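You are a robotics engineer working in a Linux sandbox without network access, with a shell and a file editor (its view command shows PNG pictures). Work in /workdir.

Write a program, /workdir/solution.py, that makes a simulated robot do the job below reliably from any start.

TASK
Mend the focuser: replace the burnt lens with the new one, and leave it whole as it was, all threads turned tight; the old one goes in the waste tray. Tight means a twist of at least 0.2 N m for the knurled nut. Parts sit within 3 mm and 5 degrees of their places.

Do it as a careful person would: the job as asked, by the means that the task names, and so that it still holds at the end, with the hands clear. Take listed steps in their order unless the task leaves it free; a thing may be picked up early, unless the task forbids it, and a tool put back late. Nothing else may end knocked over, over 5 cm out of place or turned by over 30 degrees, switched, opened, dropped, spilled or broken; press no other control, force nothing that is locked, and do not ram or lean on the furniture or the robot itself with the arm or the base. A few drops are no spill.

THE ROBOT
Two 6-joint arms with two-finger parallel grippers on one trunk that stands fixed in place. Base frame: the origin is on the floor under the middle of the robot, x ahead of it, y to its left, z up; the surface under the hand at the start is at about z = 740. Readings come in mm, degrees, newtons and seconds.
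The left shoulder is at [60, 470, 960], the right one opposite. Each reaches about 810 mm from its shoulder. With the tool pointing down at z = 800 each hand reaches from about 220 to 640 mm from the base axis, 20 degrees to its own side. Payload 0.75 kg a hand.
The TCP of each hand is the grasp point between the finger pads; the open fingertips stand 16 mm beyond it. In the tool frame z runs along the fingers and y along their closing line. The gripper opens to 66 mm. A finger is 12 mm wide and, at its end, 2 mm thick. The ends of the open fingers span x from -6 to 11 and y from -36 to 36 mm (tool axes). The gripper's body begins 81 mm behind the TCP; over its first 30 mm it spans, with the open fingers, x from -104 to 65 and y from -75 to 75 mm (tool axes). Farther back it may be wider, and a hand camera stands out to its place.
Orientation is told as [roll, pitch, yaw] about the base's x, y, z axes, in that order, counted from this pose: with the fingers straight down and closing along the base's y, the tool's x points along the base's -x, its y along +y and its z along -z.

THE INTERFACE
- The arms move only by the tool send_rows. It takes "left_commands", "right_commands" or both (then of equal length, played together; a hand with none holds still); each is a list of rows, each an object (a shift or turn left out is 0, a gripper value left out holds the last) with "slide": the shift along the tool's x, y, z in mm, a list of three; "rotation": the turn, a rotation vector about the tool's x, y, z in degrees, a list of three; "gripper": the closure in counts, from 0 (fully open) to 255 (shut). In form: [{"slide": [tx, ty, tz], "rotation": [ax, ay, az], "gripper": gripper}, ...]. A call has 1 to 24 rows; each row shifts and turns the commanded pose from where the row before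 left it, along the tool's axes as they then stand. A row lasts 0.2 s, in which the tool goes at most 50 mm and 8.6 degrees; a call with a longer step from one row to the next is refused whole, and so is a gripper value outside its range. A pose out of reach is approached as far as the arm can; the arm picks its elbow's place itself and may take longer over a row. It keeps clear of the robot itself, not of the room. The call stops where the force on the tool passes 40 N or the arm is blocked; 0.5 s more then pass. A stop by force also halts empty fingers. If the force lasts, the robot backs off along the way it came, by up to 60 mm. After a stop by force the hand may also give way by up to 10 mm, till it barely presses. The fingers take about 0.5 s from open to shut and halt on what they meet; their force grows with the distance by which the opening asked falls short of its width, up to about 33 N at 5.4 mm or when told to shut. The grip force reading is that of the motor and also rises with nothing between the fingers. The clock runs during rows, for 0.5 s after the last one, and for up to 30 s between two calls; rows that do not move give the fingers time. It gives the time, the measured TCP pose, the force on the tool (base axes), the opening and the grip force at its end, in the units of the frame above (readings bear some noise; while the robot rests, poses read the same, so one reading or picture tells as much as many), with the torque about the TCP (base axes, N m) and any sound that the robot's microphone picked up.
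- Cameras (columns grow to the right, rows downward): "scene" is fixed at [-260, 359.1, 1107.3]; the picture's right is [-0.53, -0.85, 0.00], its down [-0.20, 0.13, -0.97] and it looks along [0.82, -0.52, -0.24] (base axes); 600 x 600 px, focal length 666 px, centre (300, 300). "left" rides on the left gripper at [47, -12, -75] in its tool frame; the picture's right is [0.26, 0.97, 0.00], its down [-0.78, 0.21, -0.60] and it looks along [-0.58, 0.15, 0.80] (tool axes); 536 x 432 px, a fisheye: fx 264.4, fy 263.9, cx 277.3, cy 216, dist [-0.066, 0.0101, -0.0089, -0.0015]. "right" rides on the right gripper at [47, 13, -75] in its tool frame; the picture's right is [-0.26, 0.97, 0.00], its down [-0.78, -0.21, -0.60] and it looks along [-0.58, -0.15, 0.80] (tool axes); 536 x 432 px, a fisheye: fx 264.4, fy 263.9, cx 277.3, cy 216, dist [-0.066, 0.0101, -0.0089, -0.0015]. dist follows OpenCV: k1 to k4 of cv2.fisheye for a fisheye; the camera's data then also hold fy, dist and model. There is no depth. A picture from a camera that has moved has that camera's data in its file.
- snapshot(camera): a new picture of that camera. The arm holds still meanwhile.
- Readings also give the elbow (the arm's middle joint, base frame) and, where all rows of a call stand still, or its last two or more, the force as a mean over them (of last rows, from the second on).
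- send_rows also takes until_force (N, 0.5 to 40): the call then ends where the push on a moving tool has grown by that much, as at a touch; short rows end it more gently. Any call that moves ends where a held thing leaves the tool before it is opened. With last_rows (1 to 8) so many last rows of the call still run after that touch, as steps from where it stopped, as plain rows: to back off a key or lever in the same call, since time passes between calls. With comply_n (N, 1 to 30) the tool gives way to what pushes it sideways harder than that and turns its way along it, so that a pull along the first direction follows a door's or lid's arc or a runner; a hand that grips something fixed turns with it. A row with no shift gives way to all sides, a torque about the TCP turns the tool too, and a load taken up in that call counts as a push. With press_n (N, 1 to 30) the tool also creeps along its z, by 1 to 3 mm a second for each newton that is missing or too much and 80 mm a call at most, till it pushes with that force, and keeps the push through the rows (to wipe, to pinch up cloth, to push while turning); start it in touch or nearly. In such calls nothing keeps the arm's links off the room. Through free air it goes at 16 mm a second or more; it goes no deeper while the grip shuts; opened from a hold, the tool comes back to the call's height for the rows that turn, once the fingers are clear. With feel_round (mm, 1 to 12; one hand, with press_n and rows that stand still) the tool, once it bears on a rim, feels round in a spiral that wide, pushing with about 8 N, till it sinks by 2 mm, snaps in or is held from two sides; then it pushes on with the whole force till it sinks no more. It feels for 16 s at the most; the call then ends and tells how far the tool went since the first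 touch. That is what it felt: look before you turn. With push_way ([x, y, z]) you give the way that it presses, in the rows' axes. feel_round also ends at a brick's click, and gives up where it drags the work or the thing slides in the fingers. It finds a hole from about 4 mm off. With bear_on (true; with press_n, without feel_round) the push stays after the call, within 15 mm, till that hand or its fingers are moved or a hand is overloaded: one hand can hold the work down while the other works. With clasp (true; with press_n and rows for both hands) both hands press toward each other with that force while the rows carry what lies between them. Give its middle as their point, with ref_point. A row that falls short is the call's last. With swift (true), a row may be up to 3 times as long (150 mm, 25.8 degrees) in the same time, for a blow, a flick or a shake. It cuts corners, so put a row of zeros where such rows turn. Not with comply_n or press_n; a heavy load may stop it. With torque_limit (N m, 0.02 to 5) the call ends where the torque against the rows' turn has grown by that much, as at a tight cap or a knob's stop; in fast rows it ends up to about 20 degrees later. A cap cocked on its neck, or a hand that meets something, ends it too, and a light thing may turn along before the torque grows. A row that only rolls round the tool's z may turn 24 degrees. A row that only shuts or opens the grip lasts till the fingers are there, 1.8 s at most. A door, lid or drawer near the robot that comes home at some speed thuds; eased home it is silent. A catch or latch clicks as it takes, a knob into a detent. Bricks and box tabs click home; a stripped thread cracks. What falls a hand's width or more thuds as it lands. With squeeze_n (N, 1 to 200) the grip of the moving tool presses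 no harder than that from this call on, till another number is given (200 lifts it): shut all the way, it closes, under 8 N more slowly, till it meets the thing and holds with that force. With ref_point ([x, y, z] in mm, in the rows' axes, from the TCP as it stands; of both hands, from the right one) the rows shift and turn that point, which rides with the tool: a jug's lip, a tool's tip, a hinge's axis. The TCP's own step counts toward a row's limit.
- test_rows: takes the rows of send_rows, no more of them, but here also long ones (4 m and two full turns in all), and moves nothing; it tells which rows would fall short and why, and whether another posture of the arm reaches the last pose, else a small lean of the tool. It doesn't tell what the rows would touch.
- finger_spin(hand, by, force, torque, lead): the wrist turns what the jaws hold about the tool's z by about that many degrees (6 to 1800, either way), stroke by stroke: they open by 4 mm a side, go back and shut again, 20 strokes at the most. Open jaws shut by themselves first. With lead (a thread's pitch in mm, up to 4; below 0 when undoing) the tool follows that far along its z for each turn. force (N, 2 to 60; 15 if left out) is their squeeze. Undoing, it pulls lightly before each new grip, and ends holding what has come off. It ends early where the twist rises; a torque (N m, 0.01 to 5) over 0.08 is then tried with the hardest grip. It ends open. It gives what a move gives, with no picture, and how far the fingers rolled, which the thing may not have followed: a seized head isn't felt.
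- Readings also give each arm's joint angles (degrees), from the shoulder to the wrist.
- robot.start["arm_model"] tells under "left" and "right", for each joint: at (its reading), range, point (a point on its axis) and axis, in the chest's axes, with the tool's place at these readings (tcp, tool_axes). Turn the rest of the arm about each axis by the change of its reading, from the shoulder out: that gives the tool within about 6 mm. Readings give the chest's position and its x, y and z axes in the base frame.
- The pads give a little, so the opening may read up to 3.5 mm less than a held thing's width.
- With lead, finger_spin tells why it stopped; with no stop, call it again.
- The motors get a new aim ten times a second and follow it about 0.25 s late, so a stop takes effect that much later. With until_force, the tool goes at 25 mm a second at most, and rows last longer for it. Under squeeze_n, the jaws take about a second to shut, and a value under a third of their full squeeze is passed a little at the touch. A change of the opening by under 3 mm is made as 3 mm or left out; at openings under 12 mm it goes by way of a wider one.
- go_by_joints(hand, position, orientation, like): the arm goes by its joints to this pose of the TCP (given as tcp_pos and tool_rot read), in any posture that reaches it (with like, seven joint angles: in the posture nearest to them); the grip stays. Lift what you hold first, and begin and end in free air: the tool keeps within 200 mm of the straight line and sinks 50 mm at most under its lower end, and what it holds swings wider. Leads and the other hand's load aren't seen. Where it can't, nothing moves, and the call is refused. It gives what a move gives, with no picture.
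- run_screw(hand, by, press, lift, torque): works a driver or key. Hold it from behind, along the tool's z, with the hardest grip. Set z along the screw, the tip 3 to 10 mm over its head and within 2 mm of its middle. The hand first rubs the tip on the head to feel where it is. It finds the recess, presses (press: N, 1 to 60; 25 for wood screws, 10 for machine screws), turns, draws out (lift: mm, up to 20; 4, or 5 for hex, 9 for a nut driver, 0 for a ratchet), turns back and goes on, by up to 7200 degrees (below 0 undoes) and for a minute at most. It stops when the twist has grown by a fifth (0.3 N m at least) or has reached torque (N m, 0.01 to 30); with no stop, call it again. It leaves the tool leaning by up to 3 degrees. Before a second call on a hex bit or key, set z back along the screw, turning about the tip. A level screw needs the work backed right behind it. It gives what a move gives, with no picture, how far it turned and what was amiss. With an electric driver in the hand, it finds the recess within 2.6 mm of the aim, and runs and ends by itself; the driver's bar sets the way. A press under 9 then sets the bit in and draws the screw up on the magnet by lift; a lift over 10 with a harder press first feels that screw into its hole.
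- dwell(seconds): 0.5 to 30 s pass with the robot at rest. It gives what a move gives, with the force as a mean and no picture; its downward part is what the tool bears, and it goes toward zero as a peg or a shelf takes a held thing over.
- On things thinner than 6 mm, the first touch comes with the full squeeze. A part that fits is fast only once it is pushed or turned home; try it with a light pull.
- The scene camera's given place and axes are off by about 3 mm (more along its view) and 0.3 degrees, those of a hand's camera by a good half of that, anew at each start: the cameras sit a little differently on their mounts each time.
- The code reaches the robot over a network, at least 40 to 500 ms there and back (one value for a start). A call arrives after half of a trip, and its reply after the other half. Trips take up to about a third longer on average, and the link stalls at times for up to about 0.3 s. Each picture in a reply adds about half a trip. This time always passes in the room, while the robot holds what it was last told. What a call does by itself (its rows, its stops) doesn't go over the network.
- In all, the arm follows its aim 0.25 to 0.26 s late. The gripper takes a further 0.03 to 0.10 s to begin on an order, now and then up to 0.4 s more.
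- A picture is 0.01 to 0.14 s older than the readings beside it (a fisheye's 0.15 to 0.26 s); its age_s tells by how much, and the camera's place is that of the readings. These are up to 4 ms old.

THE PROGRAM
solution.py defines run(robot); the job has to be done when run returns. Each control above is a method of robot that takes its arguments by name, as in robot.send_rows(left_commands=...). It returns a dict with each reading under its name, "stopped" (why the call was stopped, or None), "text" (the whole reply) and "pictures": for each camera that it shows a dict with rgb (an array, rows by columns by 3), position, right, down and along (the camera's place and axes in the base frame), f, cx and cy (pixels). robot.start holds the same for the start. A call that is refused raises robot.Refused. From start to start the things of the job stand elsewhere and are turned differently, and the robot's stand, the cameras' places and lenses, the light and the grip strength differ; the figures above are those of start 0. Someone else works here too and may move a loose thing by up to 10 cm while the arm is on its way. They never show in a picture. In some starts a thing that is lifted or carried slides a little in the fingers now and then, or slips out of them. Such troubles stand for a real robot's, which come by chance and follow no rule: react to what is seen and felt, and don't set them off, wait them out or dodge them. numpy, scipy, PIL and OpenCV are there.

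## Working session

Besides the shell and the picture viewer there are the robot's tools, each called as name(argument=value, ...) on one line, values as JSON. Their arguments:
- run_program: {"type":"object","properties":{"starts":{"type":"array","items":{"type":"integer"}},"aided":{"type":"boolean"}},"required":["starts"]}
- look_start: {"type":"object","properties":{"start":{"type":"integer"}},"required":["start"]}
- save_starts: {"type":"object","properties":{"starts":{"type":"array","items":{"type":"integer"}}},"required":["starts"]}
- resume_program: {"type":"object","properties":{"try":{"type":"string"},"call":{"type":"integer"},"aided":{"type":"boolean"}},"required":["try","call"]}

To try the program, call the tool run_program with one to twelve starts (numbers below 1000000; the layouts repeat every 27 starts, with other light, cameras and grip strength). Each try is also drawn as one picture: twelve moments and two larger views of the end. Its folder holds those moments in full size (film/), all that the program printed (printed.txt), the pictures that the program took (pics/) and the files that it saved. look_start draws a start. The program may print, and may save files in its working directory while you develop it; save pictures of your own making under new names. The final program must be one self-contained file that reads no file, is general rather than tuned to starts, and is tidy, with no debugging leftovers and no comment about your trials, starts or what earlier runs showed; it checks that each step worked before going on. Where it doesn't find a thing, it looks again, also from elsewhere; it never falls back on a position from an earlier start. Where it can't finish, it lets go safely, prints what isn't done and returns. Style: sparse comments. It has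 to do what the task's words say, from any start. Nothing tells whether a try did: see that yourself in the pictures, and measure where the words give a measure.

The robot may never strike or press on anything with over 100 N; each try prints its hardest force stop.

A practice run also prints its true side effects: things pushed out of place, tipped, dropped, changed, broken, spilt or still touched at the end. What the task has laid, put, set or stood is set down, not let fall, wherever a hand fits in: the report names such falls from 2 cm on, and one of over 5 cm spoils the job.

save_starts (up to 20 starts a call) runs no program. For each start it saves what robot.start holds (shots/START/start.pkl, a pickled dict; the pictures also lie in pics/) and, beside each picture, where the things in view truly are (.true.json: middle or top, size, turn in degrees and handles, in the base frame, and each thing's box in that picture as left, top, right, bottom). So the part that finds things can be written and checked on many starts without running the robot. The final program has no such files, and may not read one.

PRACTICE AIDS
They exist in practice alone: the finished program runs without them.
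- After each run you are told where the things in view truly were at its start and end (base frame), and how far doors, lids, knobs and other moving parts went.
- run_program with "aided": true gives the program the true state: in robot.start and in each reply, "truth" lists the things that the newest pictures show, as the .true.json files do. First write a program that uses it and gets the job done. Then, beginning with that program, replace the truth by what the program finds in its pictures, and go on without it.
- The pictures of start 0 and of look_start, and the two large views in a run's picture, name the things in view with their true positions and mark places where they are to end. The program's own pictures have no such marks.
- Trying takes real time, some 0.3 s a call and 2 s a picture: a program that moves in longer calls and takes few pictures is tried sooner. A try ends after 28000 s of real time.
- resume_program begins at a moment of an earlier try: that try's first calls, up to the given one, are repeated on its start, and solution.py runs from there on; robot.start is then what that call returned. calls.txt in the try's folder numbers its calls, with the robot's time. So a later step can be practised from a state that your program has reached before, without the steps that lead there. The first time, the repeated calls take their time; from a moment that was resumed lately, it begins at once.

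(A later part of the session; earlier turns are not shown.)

```bash
cd /workdir; ls; ls dev tools runs; wc -l dev/*.py; cat solution.py
```

```text
dev
pics
runs
shots
solution.py
start0
tmp
tools
dev:
__pycache__
hand.py
kin.py
models.py
vis.py

runs:
002_start1
004_start4
005_start20
005_start4
006_start4
006_start7
007_start7
008_start7

tools:
crop.py
err.py
fing0.py
fing1.py
geo.py
j.py
m.py
mont.py
plot.py
reach.py
sum.py
  127 dev/hand.py
   31 dev/kin.py
   61 dev/models.py
  189 dev/vis.py
  408 total
import sys;sys.path.insert(0,'/workdir/dev')
from hand import *
def run(robot):
  try:
    T={t['name']:t for t in robot.start['truth']}
    c=T['service stand']['centre']; yaw=T['service stand']['yaw']
    W=pose([c[0],c[1],740],rz(yaw))
    h=Hand(robot,'right'); l=Hand(robot,'left')
    l.move(tool_at([300,350,1030],0))
    S=stand_model()
    y=wrap(yaw-20,180)+20
    h.move(tool_at([c[0],c[1],940],y)); 
    h.mount,q=fit_mount(h.look(),'right',66,h.mount); print(q,h.mount[:3,3]); W=see_stand(h,W,S)
    x=-1 if np.linalg.norm(app(W,[-46,0,0])-h.shoulder)<np.linalg.norm(app(W,[46,0,0])-h.shoulder) else 1
    h.grip(36)
    G=tool_at(app(W,[46*x,0,140]),y)@pose([-1,0,0]); h.move(G); W=see_stand(h,W,S)
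    h.roll(160-h.roll_angle())
    y=yaw_of(h.pose[:3,:3]@DOWN)
    G=tool_at(app(W,[46*x,0,140]),y)@pose([-1,0,0]); h.move(G); W=see_stand(h,W,S)
    total=0
    for i in range(16):
        z=107.5+16+total/360*1.25
        G=tool_at(app(W,[46*x,0,z]),y)@pose([-1,0,0]); h.settle(G,side=.6) if i else (h.move(G),h.settle(G))
        e0=h.error(G)[0]
        h.send([jaw(0)]); w=h.width; z0=h.pose[2,3]; a0=h.roll_angle()
        d=h.roll(-320); total+=a0-h.roll_angle()
        z1=h.pose[2,3]; F=h.force; tq=h.torque; lag=h.lag.copy()
        h.move(pose([0,0,5])@h.pose,free=False); z2=h.pose[2,3]
        print(i,round(total),'err',e0,'w',w,h.width,d['right_gripper_force'],'z',round(z0-G[2,3],1),round(z1-z0,1),round(z2-z1,1),'F',F,tq,'pull',h.force,h.lag,extra(d),truth(d,'nut')[x>0],truth(d,'stand'))
        if z2-z1>3.5: break
        h.play([h.q+lag*[1,0,0,1,1,1]])
        h.roll(160-h.roll_angle(),first=[jaw(34),{}])
    h.move(pose([0,0,15])@h.pose); h.look('held'); print(truth(h.d,'nut'))
    h.move(pose([0,0,15])@h.pose); h.roll(150); h.look('held')
    pickle.dump((W,h.dp,h.dR,h.mount,x),open('/workdir/tmp/state.pkl','wb'))
  finally: pickle.dump(LOG,open('log.pkl','wb'))
```

```bash
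cd /workdir; cat dev/vis.py dev/models.py dev/hand.py
```

```text
import cv2
import numpy as np
from scipy.spatial import ConvexHull
from scipy.spatial.transform import Rotation

def expm(v): return Rotation.from_rotvec(v).as_matrix()
def logm(R): return Rotation.from_matrix(R).as_rotvec()
def pose(p=(0,0,0),R=None):
    T=np.eye(4); T[:3,3]=p
    if R is not None: T[:3,:3]=R
    return T
def inv(T): return pose(-T[:3,:3].T@T[:3,3],T[:3,:3].T)
def app(T,P): return np.asarray(P,float)@T[:3,:3].T+T[:3,3]
def rz(a): return expm([0,0,np.radians(a)])
def unit(v): return v/np.maximum(np.linalg.norm(v,axis=-1,keepdims=True),1e-9)
def ortho(R):
    u,_,v=np.linalg.svd(R); return u@v

class View:
    def __init__(s,pic):
        s.rgb=pic['rgb']; s.h,s.w=s.rgb.shape[:2]
        s.f=np.array([pic['f'],pic.get('fy',pic['f'])]); s.c=np.array([pic['cx'],pic['cy']])-0.5
        s.k=np.array(pic['dist']) if 'dist' in pic else None
        s.T=pose(pic['position'],ortho(np.array([pic['right'],pic['down'],pic['along']]).T))
        s.img=cv2.GaussianBlur(s.rgb.astype(np.float32),(0,0),0.7)
    def bend(s,t):
        q=t*t; return t*(1+q*(s.k[0]+q*(s.k[1]+q*(s.k[2]+q*s.k[3]))))
    def project(s,P):
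        if s.k is None: return P[...,:2]/np.maximum(P[...,2:],1e-6)*s.f+s.c
        r=np.maximum(np.hypot(P[...,0],P[...,1]),1e-9)
        t=np.minimum(np.arctan2(r,P[...,2]),1.35)
        return P[...,:2]*(s.bend(t)/r)[...,None]*s.f+s.c
    def rays(s,uv):
        m=(np.asarray(uv,float)-s.c)/s.f
        if s.k is None: return unit(np.concatenate([m,np.ones_like(m[...,:1])],-1))
        r=np.maximum(np.linalg.norm(m,axis=-1),1e-9)
        g=np.linspace(0,1.35,400); t=np.interp(r,s.bend(g),g)
        return np.concatenate([m*(np.sin(t)/r)[...,None],np.cos(t)[...,None]],-1)
    def inside(s,uv,m=3):
        ok=(uv[...,0]>m)&(uv[...,0]<s.w-1-m)&(uv[...,1]>m)&(uv[...,1]<s.h-1-m)
        return ok if s.k is None else ok&(np.linalg.norm(uv-s.c,axis=-1)<264-m)
    def sample(s,uv,img=None):
        uv=np.asarray(uv,np.float32); sh=uv.shape[:-1]
        uv=uv.reshape(sh[0],-1,2)
        return cv2.remap(s.img if img is None else img,uv,None,cv2.INTER_LINEAR,borderMode=cv2.BORDER_REPLICATE).reshape(sh+(-1,))

class Solid:
    """Convex solid between two rings of points; top and side have a colour each."""
    def __init__(s,lo,hi,top,side,step=3.0,weight=1.0,rims=(1,1),upright=True):
        s.top,s.side=np.array(top,float),np.array(side,float); s.weight=weight
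        n=len(lo); nx=np.roll(np.arange(n),-1); mid=(lo.mean(0)+hi.mean(0))/2
        N=unit(np.cross(lo[nx]-lo+hi[nx]-hi,hi-lo+hi[nx]-lo[nx]))
        N*=np.sign(((lo-mid)*N).sum(1))[:,None]
        N=np.vstack([N,[0,0,-1],[0,0,1]])
        s.N=N; s.D=(np.vstack([lo,hi])@N.T).max(0)
        s.mid=mid; s.rad=np.linalg.norm(np.vstack([lo,hi])-mid,axis=1).max()
        E=[]
        for i in range(n):
            if rims[0]: E.append((lo[i],lo[nx[i]],i,n,True))
            if rims[1]: E.append((hi[i],hi[nx[i]],i,n+1,True))
            if upright: E.append((lo[i],hi[i],i,i-1 if i else n-1,False))
        P,T,F,S,L=[],[],[],[],[]
        for a,b,fa,fb,rim in E:
            l=np.linalg.norm(b-a); k=max(1,int(round(l/step)))
            for u in (np.arange(k)+.5)/k:
                P.append(a+(b-a)*u);T.append((b-a)/max(l,1e-9));F.append((fa,fb));S.append(rim);L.append(l/k)
        s.P,s.Tn,s.F,s.rim,s.len=np.array(P).reshape(-1,3),np.array(T).reshape(-1,3),np.array(F,int).reshape(-1,2),np.array(S,bool),np.array(L)
    def edges(s,eye):
        front=(s.N@eye-s.D>0)[s.F]
        return np.flatnonzero((front[:,0]!=front[:,1])|(front[:,0]&front[:,1]&s.rim))
    def hit(s,eye,d):
        t=np.full(len(d),np.inf); face=np.zeros(len(d),int)
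        m=s.mid-eye; along=d@m
        i=np.flatnonzero((m@m-along**2<s.rad**2)&(along>-s.rad))
        if len(i):
            den=d[i]@s.N.T; den[np.abs(den)<1e-9]=1e-9
            q=(s.D-s.N@eye)/den
            qin=np.where(den<0,q,-np.inf); f=qin.argmax(1); tin=qin.max(1)
            ok=(tin<np.where(den>0,q,np.inf).min(1))&(tin>0)
            t[i[ok]]=tin[ok]; face[i[ok]]=f[ok]
        return t,face

def ring(xy,z): return np.c_[xy,np.full(len(xy),float(z))]
def circle(r,x=0,y=0,n=24):
    a=(np.arange(n)+.5)*2*np.pi/n; r=r/np.cos(np.pi/n)
    return np.c_[x+r*np.cos(a),y+r*np.sin(a)]
def prism(xy,z0,z1,top,side,**kw): return Solid(ring(xy,z0),ring(xy,z1),top,side,**kw)
def box(hx,hy): return np.array([[hx,hy],[-hx,hy],[-hx,-hy],[hx,-hy]],float)
def outline(r,fx,fy):
    c=np.array([46.,0]); v=np.array([fx,fy])-c
    a=np.arctan2(v[1],v[0])-np.arccos(r/np.linalg.norm(v))
    t=np.linspace(-a,a,11)
    half=np.vstack([[fx,-fy],c+r*1.005*np.c_[np.cos(t),np.sin(t)],[fx,fy]])
    return np.vstack([half,-half])

TABLE=np.array([178.,182,188])
def cast(scene,d):
    """scene: (solids, pose in the camera) pairs. Gives depth, colour and owner along each ray."""
    depth=np.full(len(d),np.inf); col=np.tile(TABLE,(len(d),1)); who=np.full(len(d),-1)
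    for k,(solids,T) in enumerate(scene):
        eye=inv(T)[:3,3]; dl=d@T[:3,:3]
        for so in solids:
            t,f=so.hit(eye,dl); m=t<depth
            if m.any():
                depth[m]=t[m]; who[m]=k
                col[m]=np.where((f[m]==len(so.N)-1)[:,None],so.top,so.side)
    return depth,col,who

def edge_points(view,solids,T,others=(),blind=(),gap=2.0,contrast=28):
    eye=inv(T)[:3,3]
    idx=[so.edges(eye) for so in solids]
    P=np.vstack([so.P[i] for so,i in zip(solids,idx)]); Tn=np.vstack([so.Tn[i] for so,i in zip(solids,idx)])
    W=np.concatenate([so.weight*so.len[i] for so,i in zip(solids,idx)])
    ids=np.concatenate([np.c_[np.full(len(i),k),i] for k,i in enumerate(idx)])
    Pc=app(T,P); uv=view.project(Pc); t=(view.project(app(T,P+.1*Tn))-uv)/.1
    W=np.minimum(W*np.linalg.norm(t,axis=1)/4,2); n=unit(t)[:,::-1]*[1,-1]
    r=np.linalg.norm(Pc,axis=1); scene=[(solids,T)]+list(others)
    k=np.flatnonzero(view.inside(uv,6)&(W>0.02))
    k=k[cast(scene,Pc[k]/r[k,None])[0]>r[k]-1.0]
    side=[view.rays(uv[k]+sg*gap*n[k]) for sg in (-1,1)]
    a,b=[cast(scene,d)[1] for d in side]
    ok=np.linalg.norm(b-a,axis=1)>contrast
    if blind:
        for sg in (-1,1):
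            ok&=cast(blind,view.rays(uv[k]+sg*3*n[k]))[2]<0
    k=k[ok]
    return dict(P=P[k],uv=uv[k],n=n[k],w=W[k],a=a[ok],b=b[ok],ids=ids[k])

def find_edges(view,e,reach):
    s=np.arange(-reach-1.5,reach+1.51,.5)
    prof=view.sample(e['uv'][:,None]+s[None,:,None]*e['n'][:,None])
    dc=e['b']-e['a']; g=np.einsum('nsc,nc->ns',prof[:,4:]-prof[:,:-4],unit(dc)); s=s[2:-2]
    peak=(g[:,1:-1]>=g[:,:-2])&(g[:,1:-1]>g[:,2:])
    cap=.45*np.linalg.norm(dc,axis=1)[:,None]
    sc=np.where(peak,np.minimum(g[:,1:-1],cap)*np.exp(-.5*(s[1:-1]/reach)**2)+.05*g[:,1:-1],-1)
    i=sc.argmax(1)+1; r=np.arange(len(i)); g0,g1,g2=g[r,i-1],g[r,i],g[r,i+1]
    off=s[i]+.25*(g0-g2)/np.minimum(g0-2*g1+g2,-1e-6)
    good=(sc.max(1)>0)&(g1>np.maximum(7,.2*cap[:,0]))
    return np.where(good,off,0),good*np.clip(g1/35,0,1)

def nudge(T,x): return T@pose(x[:3],expm(x[3:6]))
def fit(view,solids,T,others=(),blind=(),prior=None,reaches=(8,5,3,2.5,2.5)):
    """Edge fit of a pose in the camera. prior: (pose, six sigmas in the object's axes)."""
    for reach in reaches:
        e=edge_points(view,solids,T,others,blind)
        if len(e['P'])<8: return T,0.,None
        off,q=find_edges(view,e,reach)
        target=(e['uv']*e['n']).sum(1)+off
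        pol=np.clip((e['b']-e['a']).sum(1)/150,-1,1); bias=0.
        res=lambda T:(view.project(app(T,e['P']))*e['n']).sum(1)-target
        for it in range(4):
            r0=res(T); J=np.array([(res(nudge(T,np.eye(6)[j]*1e-3))-r0)/1e-3 for j in range(6)]+[pol]).T
            r=r0+bias*pol
            c=max(.5,reach/(2+it*1.5)); w=e['w']*q/(1+(r/c)**2)**2
            H=(J.T*w)@J; b=(J.T*w)@r
            H[6,6]+=1/.3**2; b[6]+=bias/.3**2
            D=inv(prior[0])@T if prior else np.eye(4); sg=np.array(prior[1] if prior else [100]*3+[1]*3,float)
            H[:6,:6]+=np.diag(1/sg**2); b[:6]+=np.r_[D[:3,3],logm(D[:3,:3])]/sg**2
            x=-np.linalg.solve(H,b); T=nudge(T,x); bias+=x[6]
    r=res(T)+bias*pol
    e.update(r=r,q=q,target=target,pol=pol,bias=bias,cov=np.linalg.inv(H)[:6,:6],wr=w)
    return T,float((e['w']*(q>0)*(np.abs(r)<1)).sum()/e['w'].sum()),e

def shift_search(view,solids,T,others=(),blind=(),span=40,top=1):
    """Turns the line of sight so that the model's edges meet those of the picture."""
    e=edge_points(view,solids,T,others,blind)
    if len(e['P'])<8: return [T]
    k=slice(None,None,max(1,len(e['P'])//250))
    img=cv2.GaussianBlur(view.img,(0,0),1.5)
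    g=np.arange(-span,span+1,2.); S=np.stack(np.meshgrid(g,g),-1).reshape(-1,2)
    uv=e['uv'][k][:,None]+S; n=e['n'][k][:,None]*2.5; dc=(e['b']-e['a'])[k]
    d=np.einsum('nsc,nc->ns',view.sample(uv+n,img)-view.sample(uv-n,img),unit(dc))
    sc=(np.clip(d/(.5*np.linalg.norm(dc,axis=1)[:,None]),-.5,1)*e['w'][k][:,None]).sum(0)
    c=e['uv'].mean(0); out=[]
    for _ in range(top):
        best=S[sc.argmax()]; sc[np.linalg.norm(S-best,axis=1)<8]=-np.inf
        out.append(pose(R=expm(np.cross(view.rays(c),view.rays(c+best))))@T)
    return out

def draw(view,es,scale=2,crop=None):
    im=cv2.resize(view.rgb[:,:,::-1],None,fx=scale,fy=scale,interpolation=cv2.INTER_CUBIC)
    im=(255*(im/255.)**.8).astype(np.uint8)
    for e in es:
        if e is None: continue
        for i,uv in enumerate(e['uv']):
            good='r' in e and e['q'][i]>0 and abs(e['r'][i])<1
            cv2.circle(im,tuple(int(round(((v+.5)*scale-.5)*16)) for v in uv),16,(0,200,0) if good else (255,0,255),-1,cv2.LINE_AA,4)
    if crop: im=im[int(crop[1]*scale):int(crop[3]*scale),int(crop[0]*scale):int(crop[2]*scale)]
    return im
from vis import *
MR=ortho(np.array([[-.256,-.7757,-.5769],[.9667,-.2055,-.1526],[0,-.5968,.8024]]))
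def mount(s):
    if s=='right': return pose([47.2,12.6,-76],MR)
    return pose([47.2,-12.6,-76],np.diag([1,-1,1])@MR@np.diag([-1,1,1]))
DARK=(50,50,50)
def fingers(w):
    out=[]
    for sg in (-1,1):
        f=lambda q:np.array([[x,sg*(w/2+y)] for x,y in q])
        tip=ring(f([(7.75,0),(-1.76,0),(-1.76,3),(7.75,3)]),15.85)
        mid=ring(f([(15.34,3.5),(-14.5,3.5),(-14.5,17.4),(15.34,17.4)]),-20)
        out.append(Solid(mid,tip,DARK,DARK))
        out.append(Solid(ring(f([(28,7.5),(-33,7.5),(-33,30),(28,30)]),-72),mid,DARK,DARK))
        out.append(prism(f([(28,6),(10,6),(10,28),(28,28)]),-72,-33,DARK,DARK))
    return out
def finger_edges(w):
    A0,A,B,C,D=np.array([[7.75,0,15.85],[7.75,3,15.85],[-1.76,0,15.85],[-21.63,5.46,-40],[15.34,17.37,-20]])
    P,T=[],[]
    for sg in (-1,1):
        for a,b,us in ((A0,B,np.linspace(.2,.8,8)),(B,C,np.linspace(.04,.9,20)),(D,A,np.linspace(.35,.94,14))):
            P.append((a+(b-a)*us[:,None]+[0,w/2,0])*[1,sg,1]); T.append(np.tile((b-a)*[sg,1,sg],(len(us),1)))
    return np.vstack(P),unit(np.vstack(T))
def fit_mount(view,side,w,M):
    P,T=finger_edges(w); M0=mount(side)
    for reach in (14,8,4,3):
        uv=view.project(app(inv(M),P)); n=unit(view.project(app(inv(M),P+.1*T))-uv)[:,::-1]*[-1,1]
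        off,q=find_edges(view,dict(uv=uv,n=n,a=np.full((len(P),3),40.),b=np.full((len(P),3),170.)),reach)
        target=(uv*n).sum(1)+off
        res=lambda d:(view.project(app(inv(M),P-d))*n).sum(1)-target
        for it in range(4):
            r=res(np.zeros(3)); J=np.array([(res(d*.01)-r)/.01 for d in np.eye(3)]).T
            wt=q/(1+(r/(reach/(2+2*it)))**2)**2
            M=pose(-np.linalg.solve((J.T*wt)@J+np.eye(3)*.05,(J.T*wt)@r+.05*(M[:3,3]-M0[:3,3])))@M
    return M,float(np.mean((q>0)&(np.abs(res(np.zeros(3)))<.6)))

COL=dict(base=((100,103,115),(70,73,85)),ped=((200,200,205),(150,150,155)),blue=((70,120,210),(90,115,180)),green=((40,150,90),(40,95,65)),black=((75,75,88),(40,40,48)),red=((200,50,45),(125,40,40)),white=((238,236,238),(165,167,175)),gold=((235,195,105),(190,160,85)),copper=((220,130,80),(220,135,90)),steel=((235,235,235),(200,200,200)))
def disc(r,x,y,z,col,n=12,**kw): return prism(circle(r,x,y,n),z-.05,z+.02,col,col,rims=(0,1),upright=False,**kw)
OUT=outline(13,20,24.1)
def nut_model(x=0,z=0,hole=True):
    S=[prism(circle(12.3,x),z+5,z+14,*COL['gold'],rims=(1,1))]
    if hole: S.append(disc(3.9,x,0,z+14,(90,75,50)))
    return S
def plate_model(kind,z=0,weight=1,details=True):
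    th=18 if kind=='green' else 12
    S=[prism(OUT,z,z+th,*COL[kind],weight=weight)]
    if not details: return S
    if kind=='white': S.append(Solid(ring(circle(11.3),z+12),ring(circle(3),z+31),*COL['copper'],weight=weight*.5))
    if kind=='black':
        S.append(disc(15,0,0,z+15.5,(215,175,60),24,weight=weight))
    return S
STACK=(('blue',18),('green',34),('black',56),('red',72),('white',88))
def stand_model(n=5,nuts=(-1,1)):
    S=[prism(box(85,60),0,13,*COL['base'],step=5,weight=.15)]
    for x in (-1,1):
        for y in (-1,1): S.append(prism(circle(3.8,x*72.1,y*47.1,12),13,14.3,*COL['steel'],upright=False,weight=3))
    for i,(kind,z) in enumerate(STACK[:n]): S+=plate_model(kind,z,1 if i==n-1 else 0,i==n-1)
    for x in (-1,1):
        if x in nuts: S+=nut_model(46*x,100,False)+[disc(2.9,46*x,0,114,(255,255,255),weight=.5)]
        else: S.append(prism(circle(3,46*x,0,12),STACK[n-1][1]+12,113.5,*COL['steel'],weight=0))
    return S
from models import *
import pickle
np.set_printoptions(precision=2,suppress=True,linewidth=200)
DOWN=np.diag([-1.,1,-1]); JOINTS=[0,1,3,4,5,6]
SLACK=np.array([.3,2.5,.9,.3,.45,.3])
LOG=[]
def from_rpy(rpy): return Rotation.from_euler('xyz',rpy,degrees=True).as_matrix()@DOWN
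def yaw_of(R): return np.degrees(np.arctan2(R[1,0],R[0,0]))
def wrap(a,period=360): return (a+period/2)%period-period/2
def angle(R): return np.degrees(np.linalg.norm(logm(R)))
def tool_at(p,yaw): return pose(p,rz(yaw)@DOWN)

class Hand:
    def __init__(s,robot,side):
        s.robot,s.side=robot,side
        m=robot.start['arm_model'][side]; chest=np.array(robot.start['chest position'])
        s.at=np.array(m['at'])[JOINTS]; s.pts=np.array(m['point'])[JOINTS]+[0,0,chest[2]]; s.axes=unit(np.array(m['axis'])[JOINTS])
        s.home=pose(np.array(m['tcp'])+[0,0,chest[2]],ortho(np.array(m['tool_axes']).T))
        s.shoulder=s.pts[1]
        s.dp,s.dR=np.zeros(3),np.eye(3); s.lag=np.zeros(6); s.mount=mount(side)
        s.read(robot.start)
    def fk(s,q,jac=False):
        T=np.eye(4);P,A=[],[]
        for pt,ax,a in zip(s.pts,s.axes,np.radians(q-s.at)):
            P.append(app(T,pt));A.append(T[:3,:3]@ax);R=expm(ax*a);T=T@pose(pt-R@pt,R)
        T=T@s.home
        if not jac: return T
        return T,np.radians(np.vstack([np.cross(A,T[:3,3]-np.array(P)).T,np.array(A).T]))
    def ik(s,T,q):
        q=np.array(q,float)
        for _ in range(40):
            F,J=s.fk(q,True)
            dq=np.linalg.lstsq(J,np.r_[T[:3,3]-F[:3,3],logm(T[:3,:3]@F[:3,:3].T)],rcond=None)[0]
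            q+=dq*min(1,15/max(np.abs(dq).max(),1e-9))
            if np.abs(dq).max()<1e-3: return q
    def read(s,d):
        s.d=d; s.raw=pose(d[s.side+'_tcp_pos'],from_rpy(d[s.side+'_tool_rot']))
        q=np.array(d[s.side+'_joint angles'])[JOINTS]; fine=s.ik(s.raw,q)
        s.q=fine if fine is not None and np.abs(fine-q).max()<1 else q
        s.width=d[s.side+'_width']; s.force=np.array(d[s.side+'_wrist_force']); s.torque=np.array(d[s.side+'_wrist_torque'])
        return d
    def true(s,T): return pose(T[:3,3]+s.dp,s.dR@T[:3,:3])
    def untrue(s,T): return pose(T[:3,3]-s.dp,s.dR.T@T[:3,:3])
    @property
    def pose(s): return s.true(s.raw)
    def send(s,rows,**kw):
        d=s.read(s.robot.send_rows(**{s.side+'_commands':rows},**kw)); LOG.append(('rows',s.side,{k:v for k,v in d.items() if k!='pictures'},kw,rows)); return d
    def play(s,aims,still=1,free=True,**kw):
        """Sends joint aims as rows."""
        prev=s.fk(s.q+s.lag); rows=[]
        for a in aims:
            T=s.fk(a); D=inv(prev)@T; prev=T
            k=int(max(1,np.ceil(np.linalg.norm(D[:3,3])/45),np.ceil(angle(D[:3,:3])/8)))
            rv=logm(D[:3,:3])/k
            for i in range(k): rows.append(dict(slide=(expm(rv*i).T@D[:3,3]/k).tolist(),rotation=np.degrees(rv).tolist()))
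        rows+=[{}]*still
        for i in range(0,len(rows),24):
            d=s.send(rows[i:i+24],**kw)
            if d['stopped']: s.lag*=0; return d
        s.lag=aims[-1]-s.q
        if free: s.lag=np.clip(s.lag,-SLACK/2,SLACK/2)
        return d
    def path(s,T,step=25,turn=None):
        A=s.raw; B=s.untrue(T); rv=logm(B[:3,:3]@A[:3,:3].T)
        if turn is not None:
            rv0=logm(rz(-turn)@B[:3,:3]@A[:3,:3].T)
        n=int(max(1,np.ceil(np.linalg.norm(B[:3,3]-A[:3,3])/step),np.ceil(max(np.degrees(np.linalg.norm(rv)),abs(turn or 0))/7)))
        qs=[s.q]
        for u in np.arange(1,n+1)/n:
            R=expm(rv*u) if turn is None else rz(turn*u)@expm(rv0*u)
            q=s.ik(pose(A[:3,3]+(B[:3,3]-A[:3,3])*u,R@A[:3,:3]),qs[-1])
            if q is None or abs(q[5])>172 or q[2]<18: return None
            qs.append(q)
        return qs
    def move(s,T,step=25,**kw):
        qs=s.path(T,step)
        if qs is None:
            t=wrap(yaw_of(T[:3,:3]@s.pose[:3,:3].T)); qs=s.path(T,step,t-360*np.sign(t))
        lag=s.lag.copy(); aims=[]
        for a,b in zip(qs,qs[1:]):
            lag=np.clip(lag+(b-a)*SLACK/.15,-SLACK/2,SLACK/2); aims.append(b+lag)
        return s.play(aims,**kw)
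    def error(s,T):
        return T[:3,3]-s.pose[:3,3],np.degrees(logm(T[:3,:3]@s.pose[:3,:3].T))
    def settle(s,T,side=.4,up=1.5,turn=.5,tries=6,show=False):
        for i in range(tries):
            dp,dr=s.error(T)
            if show: print('  settle',dp,dr,s.lag)
            if np.hypot(*dp[:2])<side and abs(dp[2])<up and np.abs(dr).max()<turn: return True
            J=s.fk(s.q,True)[1]; W=np.r_[1/side,1/side,1/up,np.full(3,np.degrees(1)/turn)]
            e=np.r_[dp,s.dR.T@np.radians(dr)]*W; Jw=J*W[:,None]
            cost=np.array([2,2,2,1,1,1.])
            dq=np.linalg.solve(Jw.T@Jw+np.diag(cost**2),Jw.T@e)
            for j in (1,2):
                if dq[j]*s.lag[j]<0 and abs(dq[j])<.15: cost[j]=100
            dq=np.linalg.solve(Jw.T@Jw+np.diag(cost**2),Jw.T@e)
            want=np.clip(s.lag+dq*SLACK/.1,-SLACK/2,SLACK/2)
            s.play([s.q+dq+s.lag+(want-s.lag)*.8])
        return False
    def roll_angle(s): return s.q[5]*np.sign(s.axes[5]@s.home[:3,2])
    def roll(s,deg,first=(),last=(),**kw):
        n=int(np.ceil(abs(deg)/23.5))
        return s.send(list(first)+[dict(rotation=[0,0,deg/n])]*n+list(last),**kw)
    def grip(s,width,**kw):
        return s.send([dict(gripper=float(np.clip(255*(1-width/66),0,255))),{}],**kw)
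    def look(s,tag=''):
        pic=s.robot.snapshot(camera=s.side)['pictures'][s.side]; v=View(pic)
        v.raw=v.T@inv(mount(s.side)); v.hand=s
        LOG.append(('look',s.side,tag,pic,dict(raw=s.raw,dp=s.dp,dR=s.dR,mount=s.mount,width=s.width)))
        return v
    def camera(s): return s.pose@s.mount
    def blind(s): return [(fingers(s.width),inv(s.mount))]

def see_stand(h,W,S,tag='',span=30):
    v=h.look(tag); T=inv(h.camera())@W
    T=shift_search(v,S,T,blind=h.blind(),span=span)[0]
    T,sc,e=fit(v,S,T,blind=h.blind(),reaches=(10,6,4,3,2.5))
    W=h.camera()@T; Q=expm(np.cross(W[:3,2],[0,0,1])); h.dR=Q@h.dR
    W=h.camera()@T; h.dp=h.dp+[0,0,740-W[2,3]]; W=h.camera()@T
    print('stand',tag,round(sc,2),W[:3,3],round(yaw_of(W),2),'dR',np.degrees(logm(h.dR)),'dp',h.dp,'cam-tcp',(inv(h.raw)@v.raw)[:3,3])
    LOG.append(('fit',T,W))
    return W
def extra(d):
    return [l for l in d['text'].split('\n') if not l.startswith(('left_','right_','chest','clock')) and 'allow' not in l]

def jaw(w): return dict(gripper=float(np.clip(255*(1-w/66),0,255)))
def truth(d,name): return [(t['centre'],t['yaw'],t['tilt']) for t in d.get('truth',[]) if name in t['name'] and 'centre' in t]
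```

```bash
cd /workdir; cat shots/7/pics/000_scene.true.json | head -100; ls shots/7/pics; cat tools/m.py; cat runs/008_start7/printed.txt | cut -c1-400
```

```text
{"time_s": 0.0, "things": [{"name": "service stand", "centre": [484.0, -212.0, 797.0], "size": [170.0, 120.0, 114.0], "yaw": -39.0, "tilt": 0, "foot_top_z": [740.0, 853.0], "box": [300, 377, 439, 483]}, {"name": "collimator", "centre": [484.0, -212.0, 766.0], "size": [118.0, 48.0, 16.0], "yaw": -39.0, "tilt": 0, "foot_top_z": [758.0, 774.0], "box": [322, 432, 413, 453]}, {"name": "spacer block", "centre": [484.0, -212.0, 785.0], "size": [118.0, 48.0, 22.0], "yaw": -39.0, "tilt": 0, "foot_top_z": [774.0, 796.0], "box": [322, 417, 414, 443]}, {"name": "lens", "centre": [623.0, -283.0, 748.0], "size": [118.0, 48.0, 16.0], "yaw": -72.0, "tilt": 0, "foot_top_z": [740.0, 756.0], "box": [437, 415, 523, 458]}, {"name": "cover glass", "centre": [484.0, -212.0, 820.0], "size": [118.0, 48.0, 16.0], "yaw": -39.0, "tilt": 0, "foot_top_z": [812.0, 828.0], "box": [322, 398, 416, 418]}, {"name": "nozzle plate", "centre": [484.0, -212.0, 843.0], "size": [118.0, 48.0, 31.0], "yaw": -39.0, "tilt": 0, "foot_top_z": [828.0, 859.0], "box": [323, 374, 417, 407]}, {"name": "knurled nut", "centre": [448.0, -183.0, 847.0], "size": [25.0, 25.0, 14.0], "yaw": -39.0, "tilt": 0, "foot_top_z": [840.0, 854.0], "box": [323, 373, 343, 391]}, {"name": "knurled nut", "centre": [520.0, -241.0, 847.0], "size": [25.0, 25.0, 14.0], "yaw": -39.0, "tilt": 0, "foot_top_z": [840.0, 854.0], "box": [397, 374, 417, 392]}, {"name": "burnt lens", "centre": [484.0, -212.0, 804.0], "size": [118.0, 48.0, 16.0], "yaw": -39.0, "tilt": 0, "foot_top_z": [796.0, 812.0], "box": [322, 407, 415, 429]}, {"name": "waste tray", "top": [510.0, 180.0, 744.0], "size": [178.0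, 108.0], "yaw": -90.0}, {"name": "waste tray", "centre": [510.0, 180.0, 755.0], "size": [190.0, 120.0, 30.0], "yaw": -90.0, "tilt": 0, "foot_top_z": [740.0, 770.0], "box": [174, 296, 287, 368]}, {"name": "cylinder barrel", "centre": [245.0, 240.0, 765.0], "size": [32.0, 32.0, 50.0], "yaw": -81.0, "tilt": 0, "foot_top_z": [740.0, 790.0], "box": [56, 337, 82, 373]}]}000_left.json
000_left.png
000_left.true.json
000_right.json
000_right.png
000_right.true.json
000_scene.json
000_scene.png
000_scene.true.json
import sys,cv2,numpy as np
# usage: m.py out cols scale gamma files...
out,cols,sc,g=sys.argv[1],int(sys.argv[2]),float(sys.argv[3]),float(sys.argv[4])
ims=[]
for f in sys.argv[5:]:
    im=cv2.imread(f); im=cv2.resize(im,None,fx=sc,fy=sc,interpolation=cv2.INTER_CUBIC if sc>1 else cv2.INTER_AREA)
    im=(255*(im/255.)**g).astype(np.uint8)
    cv2.putText(im,f.split('/')[-1][:-4],(5,18),0,0.6,(0,255,255),2); ims.append(im)
h=max(i.shape[0] for i in ims); w=max(i.shape[1] for i in ims)
ims=[cv2.copyMakeBorder(i,0,h-i.shape[0],0,w-i.shape[1],0) for i in ims]
while len(ims)%cols: ims.append(np.zeros_like(ims[0]))
cv2.imwrite(out,np.vstack([np.hstack(ims[i:i+cols]) for i in range(0,len(ims),cols)]))
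0.9404761904761905 [ 45.1   12.58 -76.82]
stand  0.89 [ 485.4  -209.68  740.  ] -39.8 dR [2.4  2.93 0.  ] dp [0.   0.   1.68] cam-tcp [ 1.33 -0.1   0.08]
stand  0.83 [ 484.95 -209.76  740.  ] -39.15 dR [ 1.81  3.42 -0.03] dp [0.   0.   1.79] cam-tcp [ 1.38 -0.18  0.02]
stand  0.82 [ 484.38 -209.3   740.  ] -38.9 dR [ 2.23  3.28 -0.01] dp [0.   0.   1.31] cam-tcp [ 0.2  -1.13  0.2 ]
0 319 err [ 0.19  0.22 -0.21] w 23.1 23.1 32.9 z 0.3 0.7 0.2 F [-2.2 -2.  11.6] [ 0.    0.05 -0.03] pull [ -2.5  -0.1 -19.6] [ 0.21 -1.69 -0.66 -0.26  0.2   1.27] [] ([448.0, -183.0, 848.0], -83.0, 0) [([484.0, -212.0, 797.0], -39.0, 0)]
1 638 err [-0.21  0.42 -0.9 ] w 23.4 23.1 32.8 z 0.9 0.8 0.1 F [3.7 3.9 0.1] [0.17 0.1  0.  ] pull [  0.2   1.8 -14.5] [ 0.12 -1.67 -0.74  0.02  0.76  0.64] [] ([447.0, -184.0, 849.0], -122.0, 0) [([483.0, -212.0, 797.0], -38.0, 0)]
2 958 err [ 0.19  0.22 -0.2 ] w 23.4 23.4 33.2 z 0.1 0.8 0.2 F [-5.5 -3.9  3.9] [-0.07  0.08 -0.03] pull [  3.2   3.2 -12.8] [ 0.06 -1.65 -0.75  0.22  0.84  0.5 ] [] ([446.0, -184.0, 850.0], -164.0, 0) [([483.0, -212.0, 797.0], -38.0, 0)]
3 1277 err [-0.31 -0.18  0.21] w 22.8 22.8 33.3 z -0.0 0.6 0.5 F [ 3.3  2.9 -0.4] [-0.19 -0.03 -0.02] pull [ -1.8  -2.3 -17.5] [ 0.14 -1.59 -0.79  0.01  0.23  0.3 ] [] ([446.0, -184.0, 851.0], 155.0, 0) [([483.0, -212.0, 797.0], -38.0, 0)]
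4 1596 err [0.29 0.02 0.62] w 23.1 23.1 32.6 z -0.7 0.7 0.3 F [ 0.4  1.  -0.3] [-0.3   0.04 -0.03] pull [ -1.5  -2.  -13.5] [ 0.02 -1.61 -0.78  0.    0.27  0.91] [] ([445.0, -185.0, 852.0], 110.0, 0) [([481.0, -213.0, 797.0], -37.0, 0)]
5 1671 err [0.09 0.12 0.23] w 20.8 0.0 25.5 z -0.2 1.3 2.0 F [3.5 3.  1.4] [-0.05  0.16 -0.02] pull [-3.2 -2.8 -2.7] [ 0.09 -1.6  -0.46  0.1   0.08 -0.11] ['stopped in row 4 (right hand): the held thing left the tool; the commanded pose is now the measured one'] ([442.0, -187.0, 852.0], 113.0, 0) [([480.0, -213.0, 797.0], -36.0, 0)]
6 1962 err [ 0.39 -0.18  0.89] w 21.1 0.0 26.1 z -0.5 3.3 0.1 F [3.1 2.3 0.7] [-0.1   0.13 -0.07] pull [-2.9 -2.7 -0.8] [ 0.07 -1.64 -0.75 -0.35  0.01  0.17] ['stopped in row 13 (right hand): the held thing left the tool; the commanded pose is now the measured one'] ([447.0, -176.0, 853.0], -43.0, 0) [([481.0, -206.0, 797.0], -41.0, 0)]
7 2282 err [-0.51 -0.08  1.  ] w 22.8 22.8 33.4 z -1.0 1.1 0.2 F [-7.9  1.2  0. ] [ 0.    0.12 -0.02] pull [ -7.7   1.9 -10.9] [ 0.16 -1.62 -0.8   0.13  0.88  0.53] [] ([445.0, -174.0, 854.0], 95.0, 0) [([480.0, -204.0, 797.0], -40.0, 0)]
8 2600 err [ 1.29 -0.98  0.51] w 22.8 22.8 32.5 z -0.6 1.0 0.7 F [-13.    2.8   0.1] [0.26 0.1  0.03] pull [-12.1   2.9 -10.1] [-0.03 -1.63 -0.68 -0.17  0.71  0.87] [] ([448.0, -179.0, 854.0], -175.0, 0) [([483.0, -208.0, 797.0], -39.0, 0)]
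9 2920 err [-8.71  9.52 -2.58] w 0.0 0.0 25.9 z -2.3 -2.2 8.9 F [2.8 1.  2.7] [-0.11  0.09  0.02] pull [ 2.5  2.2 -1.2] [ 0.13 -1.14  0.17 -0.18 -0.06  0.59] ['stops so far: 1'] ([437.0, -168.0, 854.0], -101.0, 0) [([470.0, -199.0, 797.0], -43.0, 0)]
[([437.0, -168.0, 854.0], -101.0, 0), ([504.0, -231.0, 847.0], -43.0, 0)]
```

View /workdir/start0/pics/000_scene.png

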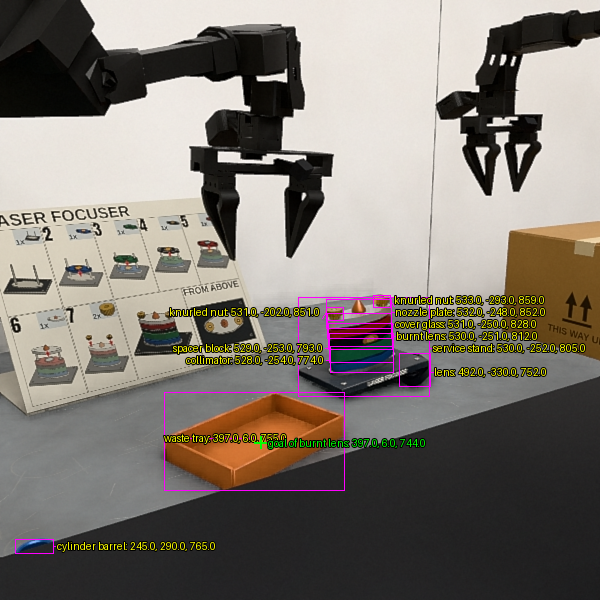

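```bash
cd /workdir; head -12 runs/008_start7/calls.txt | cut -c1-200; ls runs/008_start7 runs/008_start7/pics; python3 tools/m.py tmp/a.png 2 1.3 0.9 runs/008_start7/pics/*_right.png; python3 -c "
import pickle
L=pickle.load(open('runs/008_start7/log.pkl','rb'))
print([l for l in L if l[0]=='rows'][12][2]['text'])"
```

```text
1 3.6 s send_rows
2 6.4 s send_rows
3 6.5 s snapshot
4 6.6 s snapshot
5 7.9 s send_rows
6 9.3 s send_rows
7 9.3 s snapshot
8 10.8 s send_rows
9 11.8 s send_rows
10 11.8 s snapshot
11 12.9 s send_rows
12 13.9 s send_rows
runs/008_start7:
calls.txt
film
film.png
log.pkl
pics
printed.txt
solution.py

runs/008_start7/pics:
000_left.json
000_left.png
000_right.json
000_right.png
000_scene.json
000_scene.png
004_right.json
004_right.png
005_right.json
005_right.png
008_right.json
008_right.png
012_right.json
012_right.png
124_right.json
124_right.png
127_right.json
127_right.png
clock: 18.8
left_tcp_pos: [295.0, 352.5, 1032.5]
left_tool_rot: [-0.9, -0.3, 0.0]
left_wrist_force: [2.5, -2.0, -0.5]
left_wrist_torque: [0.01, -0.05, 0.01]
left_width: 66.0
left_gripper_force: 0.0
left_joint angles: [26.0, -18.3, 0.0, 114.3, 0.7, 83.4, 25.9]
left_elbow: [26.0, 486.8, 1263.0]
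right_tcp_pos: [447.9, -181.5, 862.4]
right_tool_rot: [3.6, -0.8, -119.6]
right_wrist_force: [-5.1, -3.6, -0.3]
right_wrist_torque: [-0.05, 0.01, 0.01]
right_width: 36.0
right_gripper_force: 0.1
right_joint angles: [38.1, 31.5, 0.0, 82.7, -4.0, 65.2, 159.3]
right_elbow: [223.0, -342.0, 1184.9]
right joints allow a turn about the tool's z of: [10.0, -330.0]
chest position: [0.0, -0.0, 960.0]
chest axes: [[1.0, 0.0, 0.0], [0.0, 1.0, 0.0], [0.0, 0.0, 1.0]]
```

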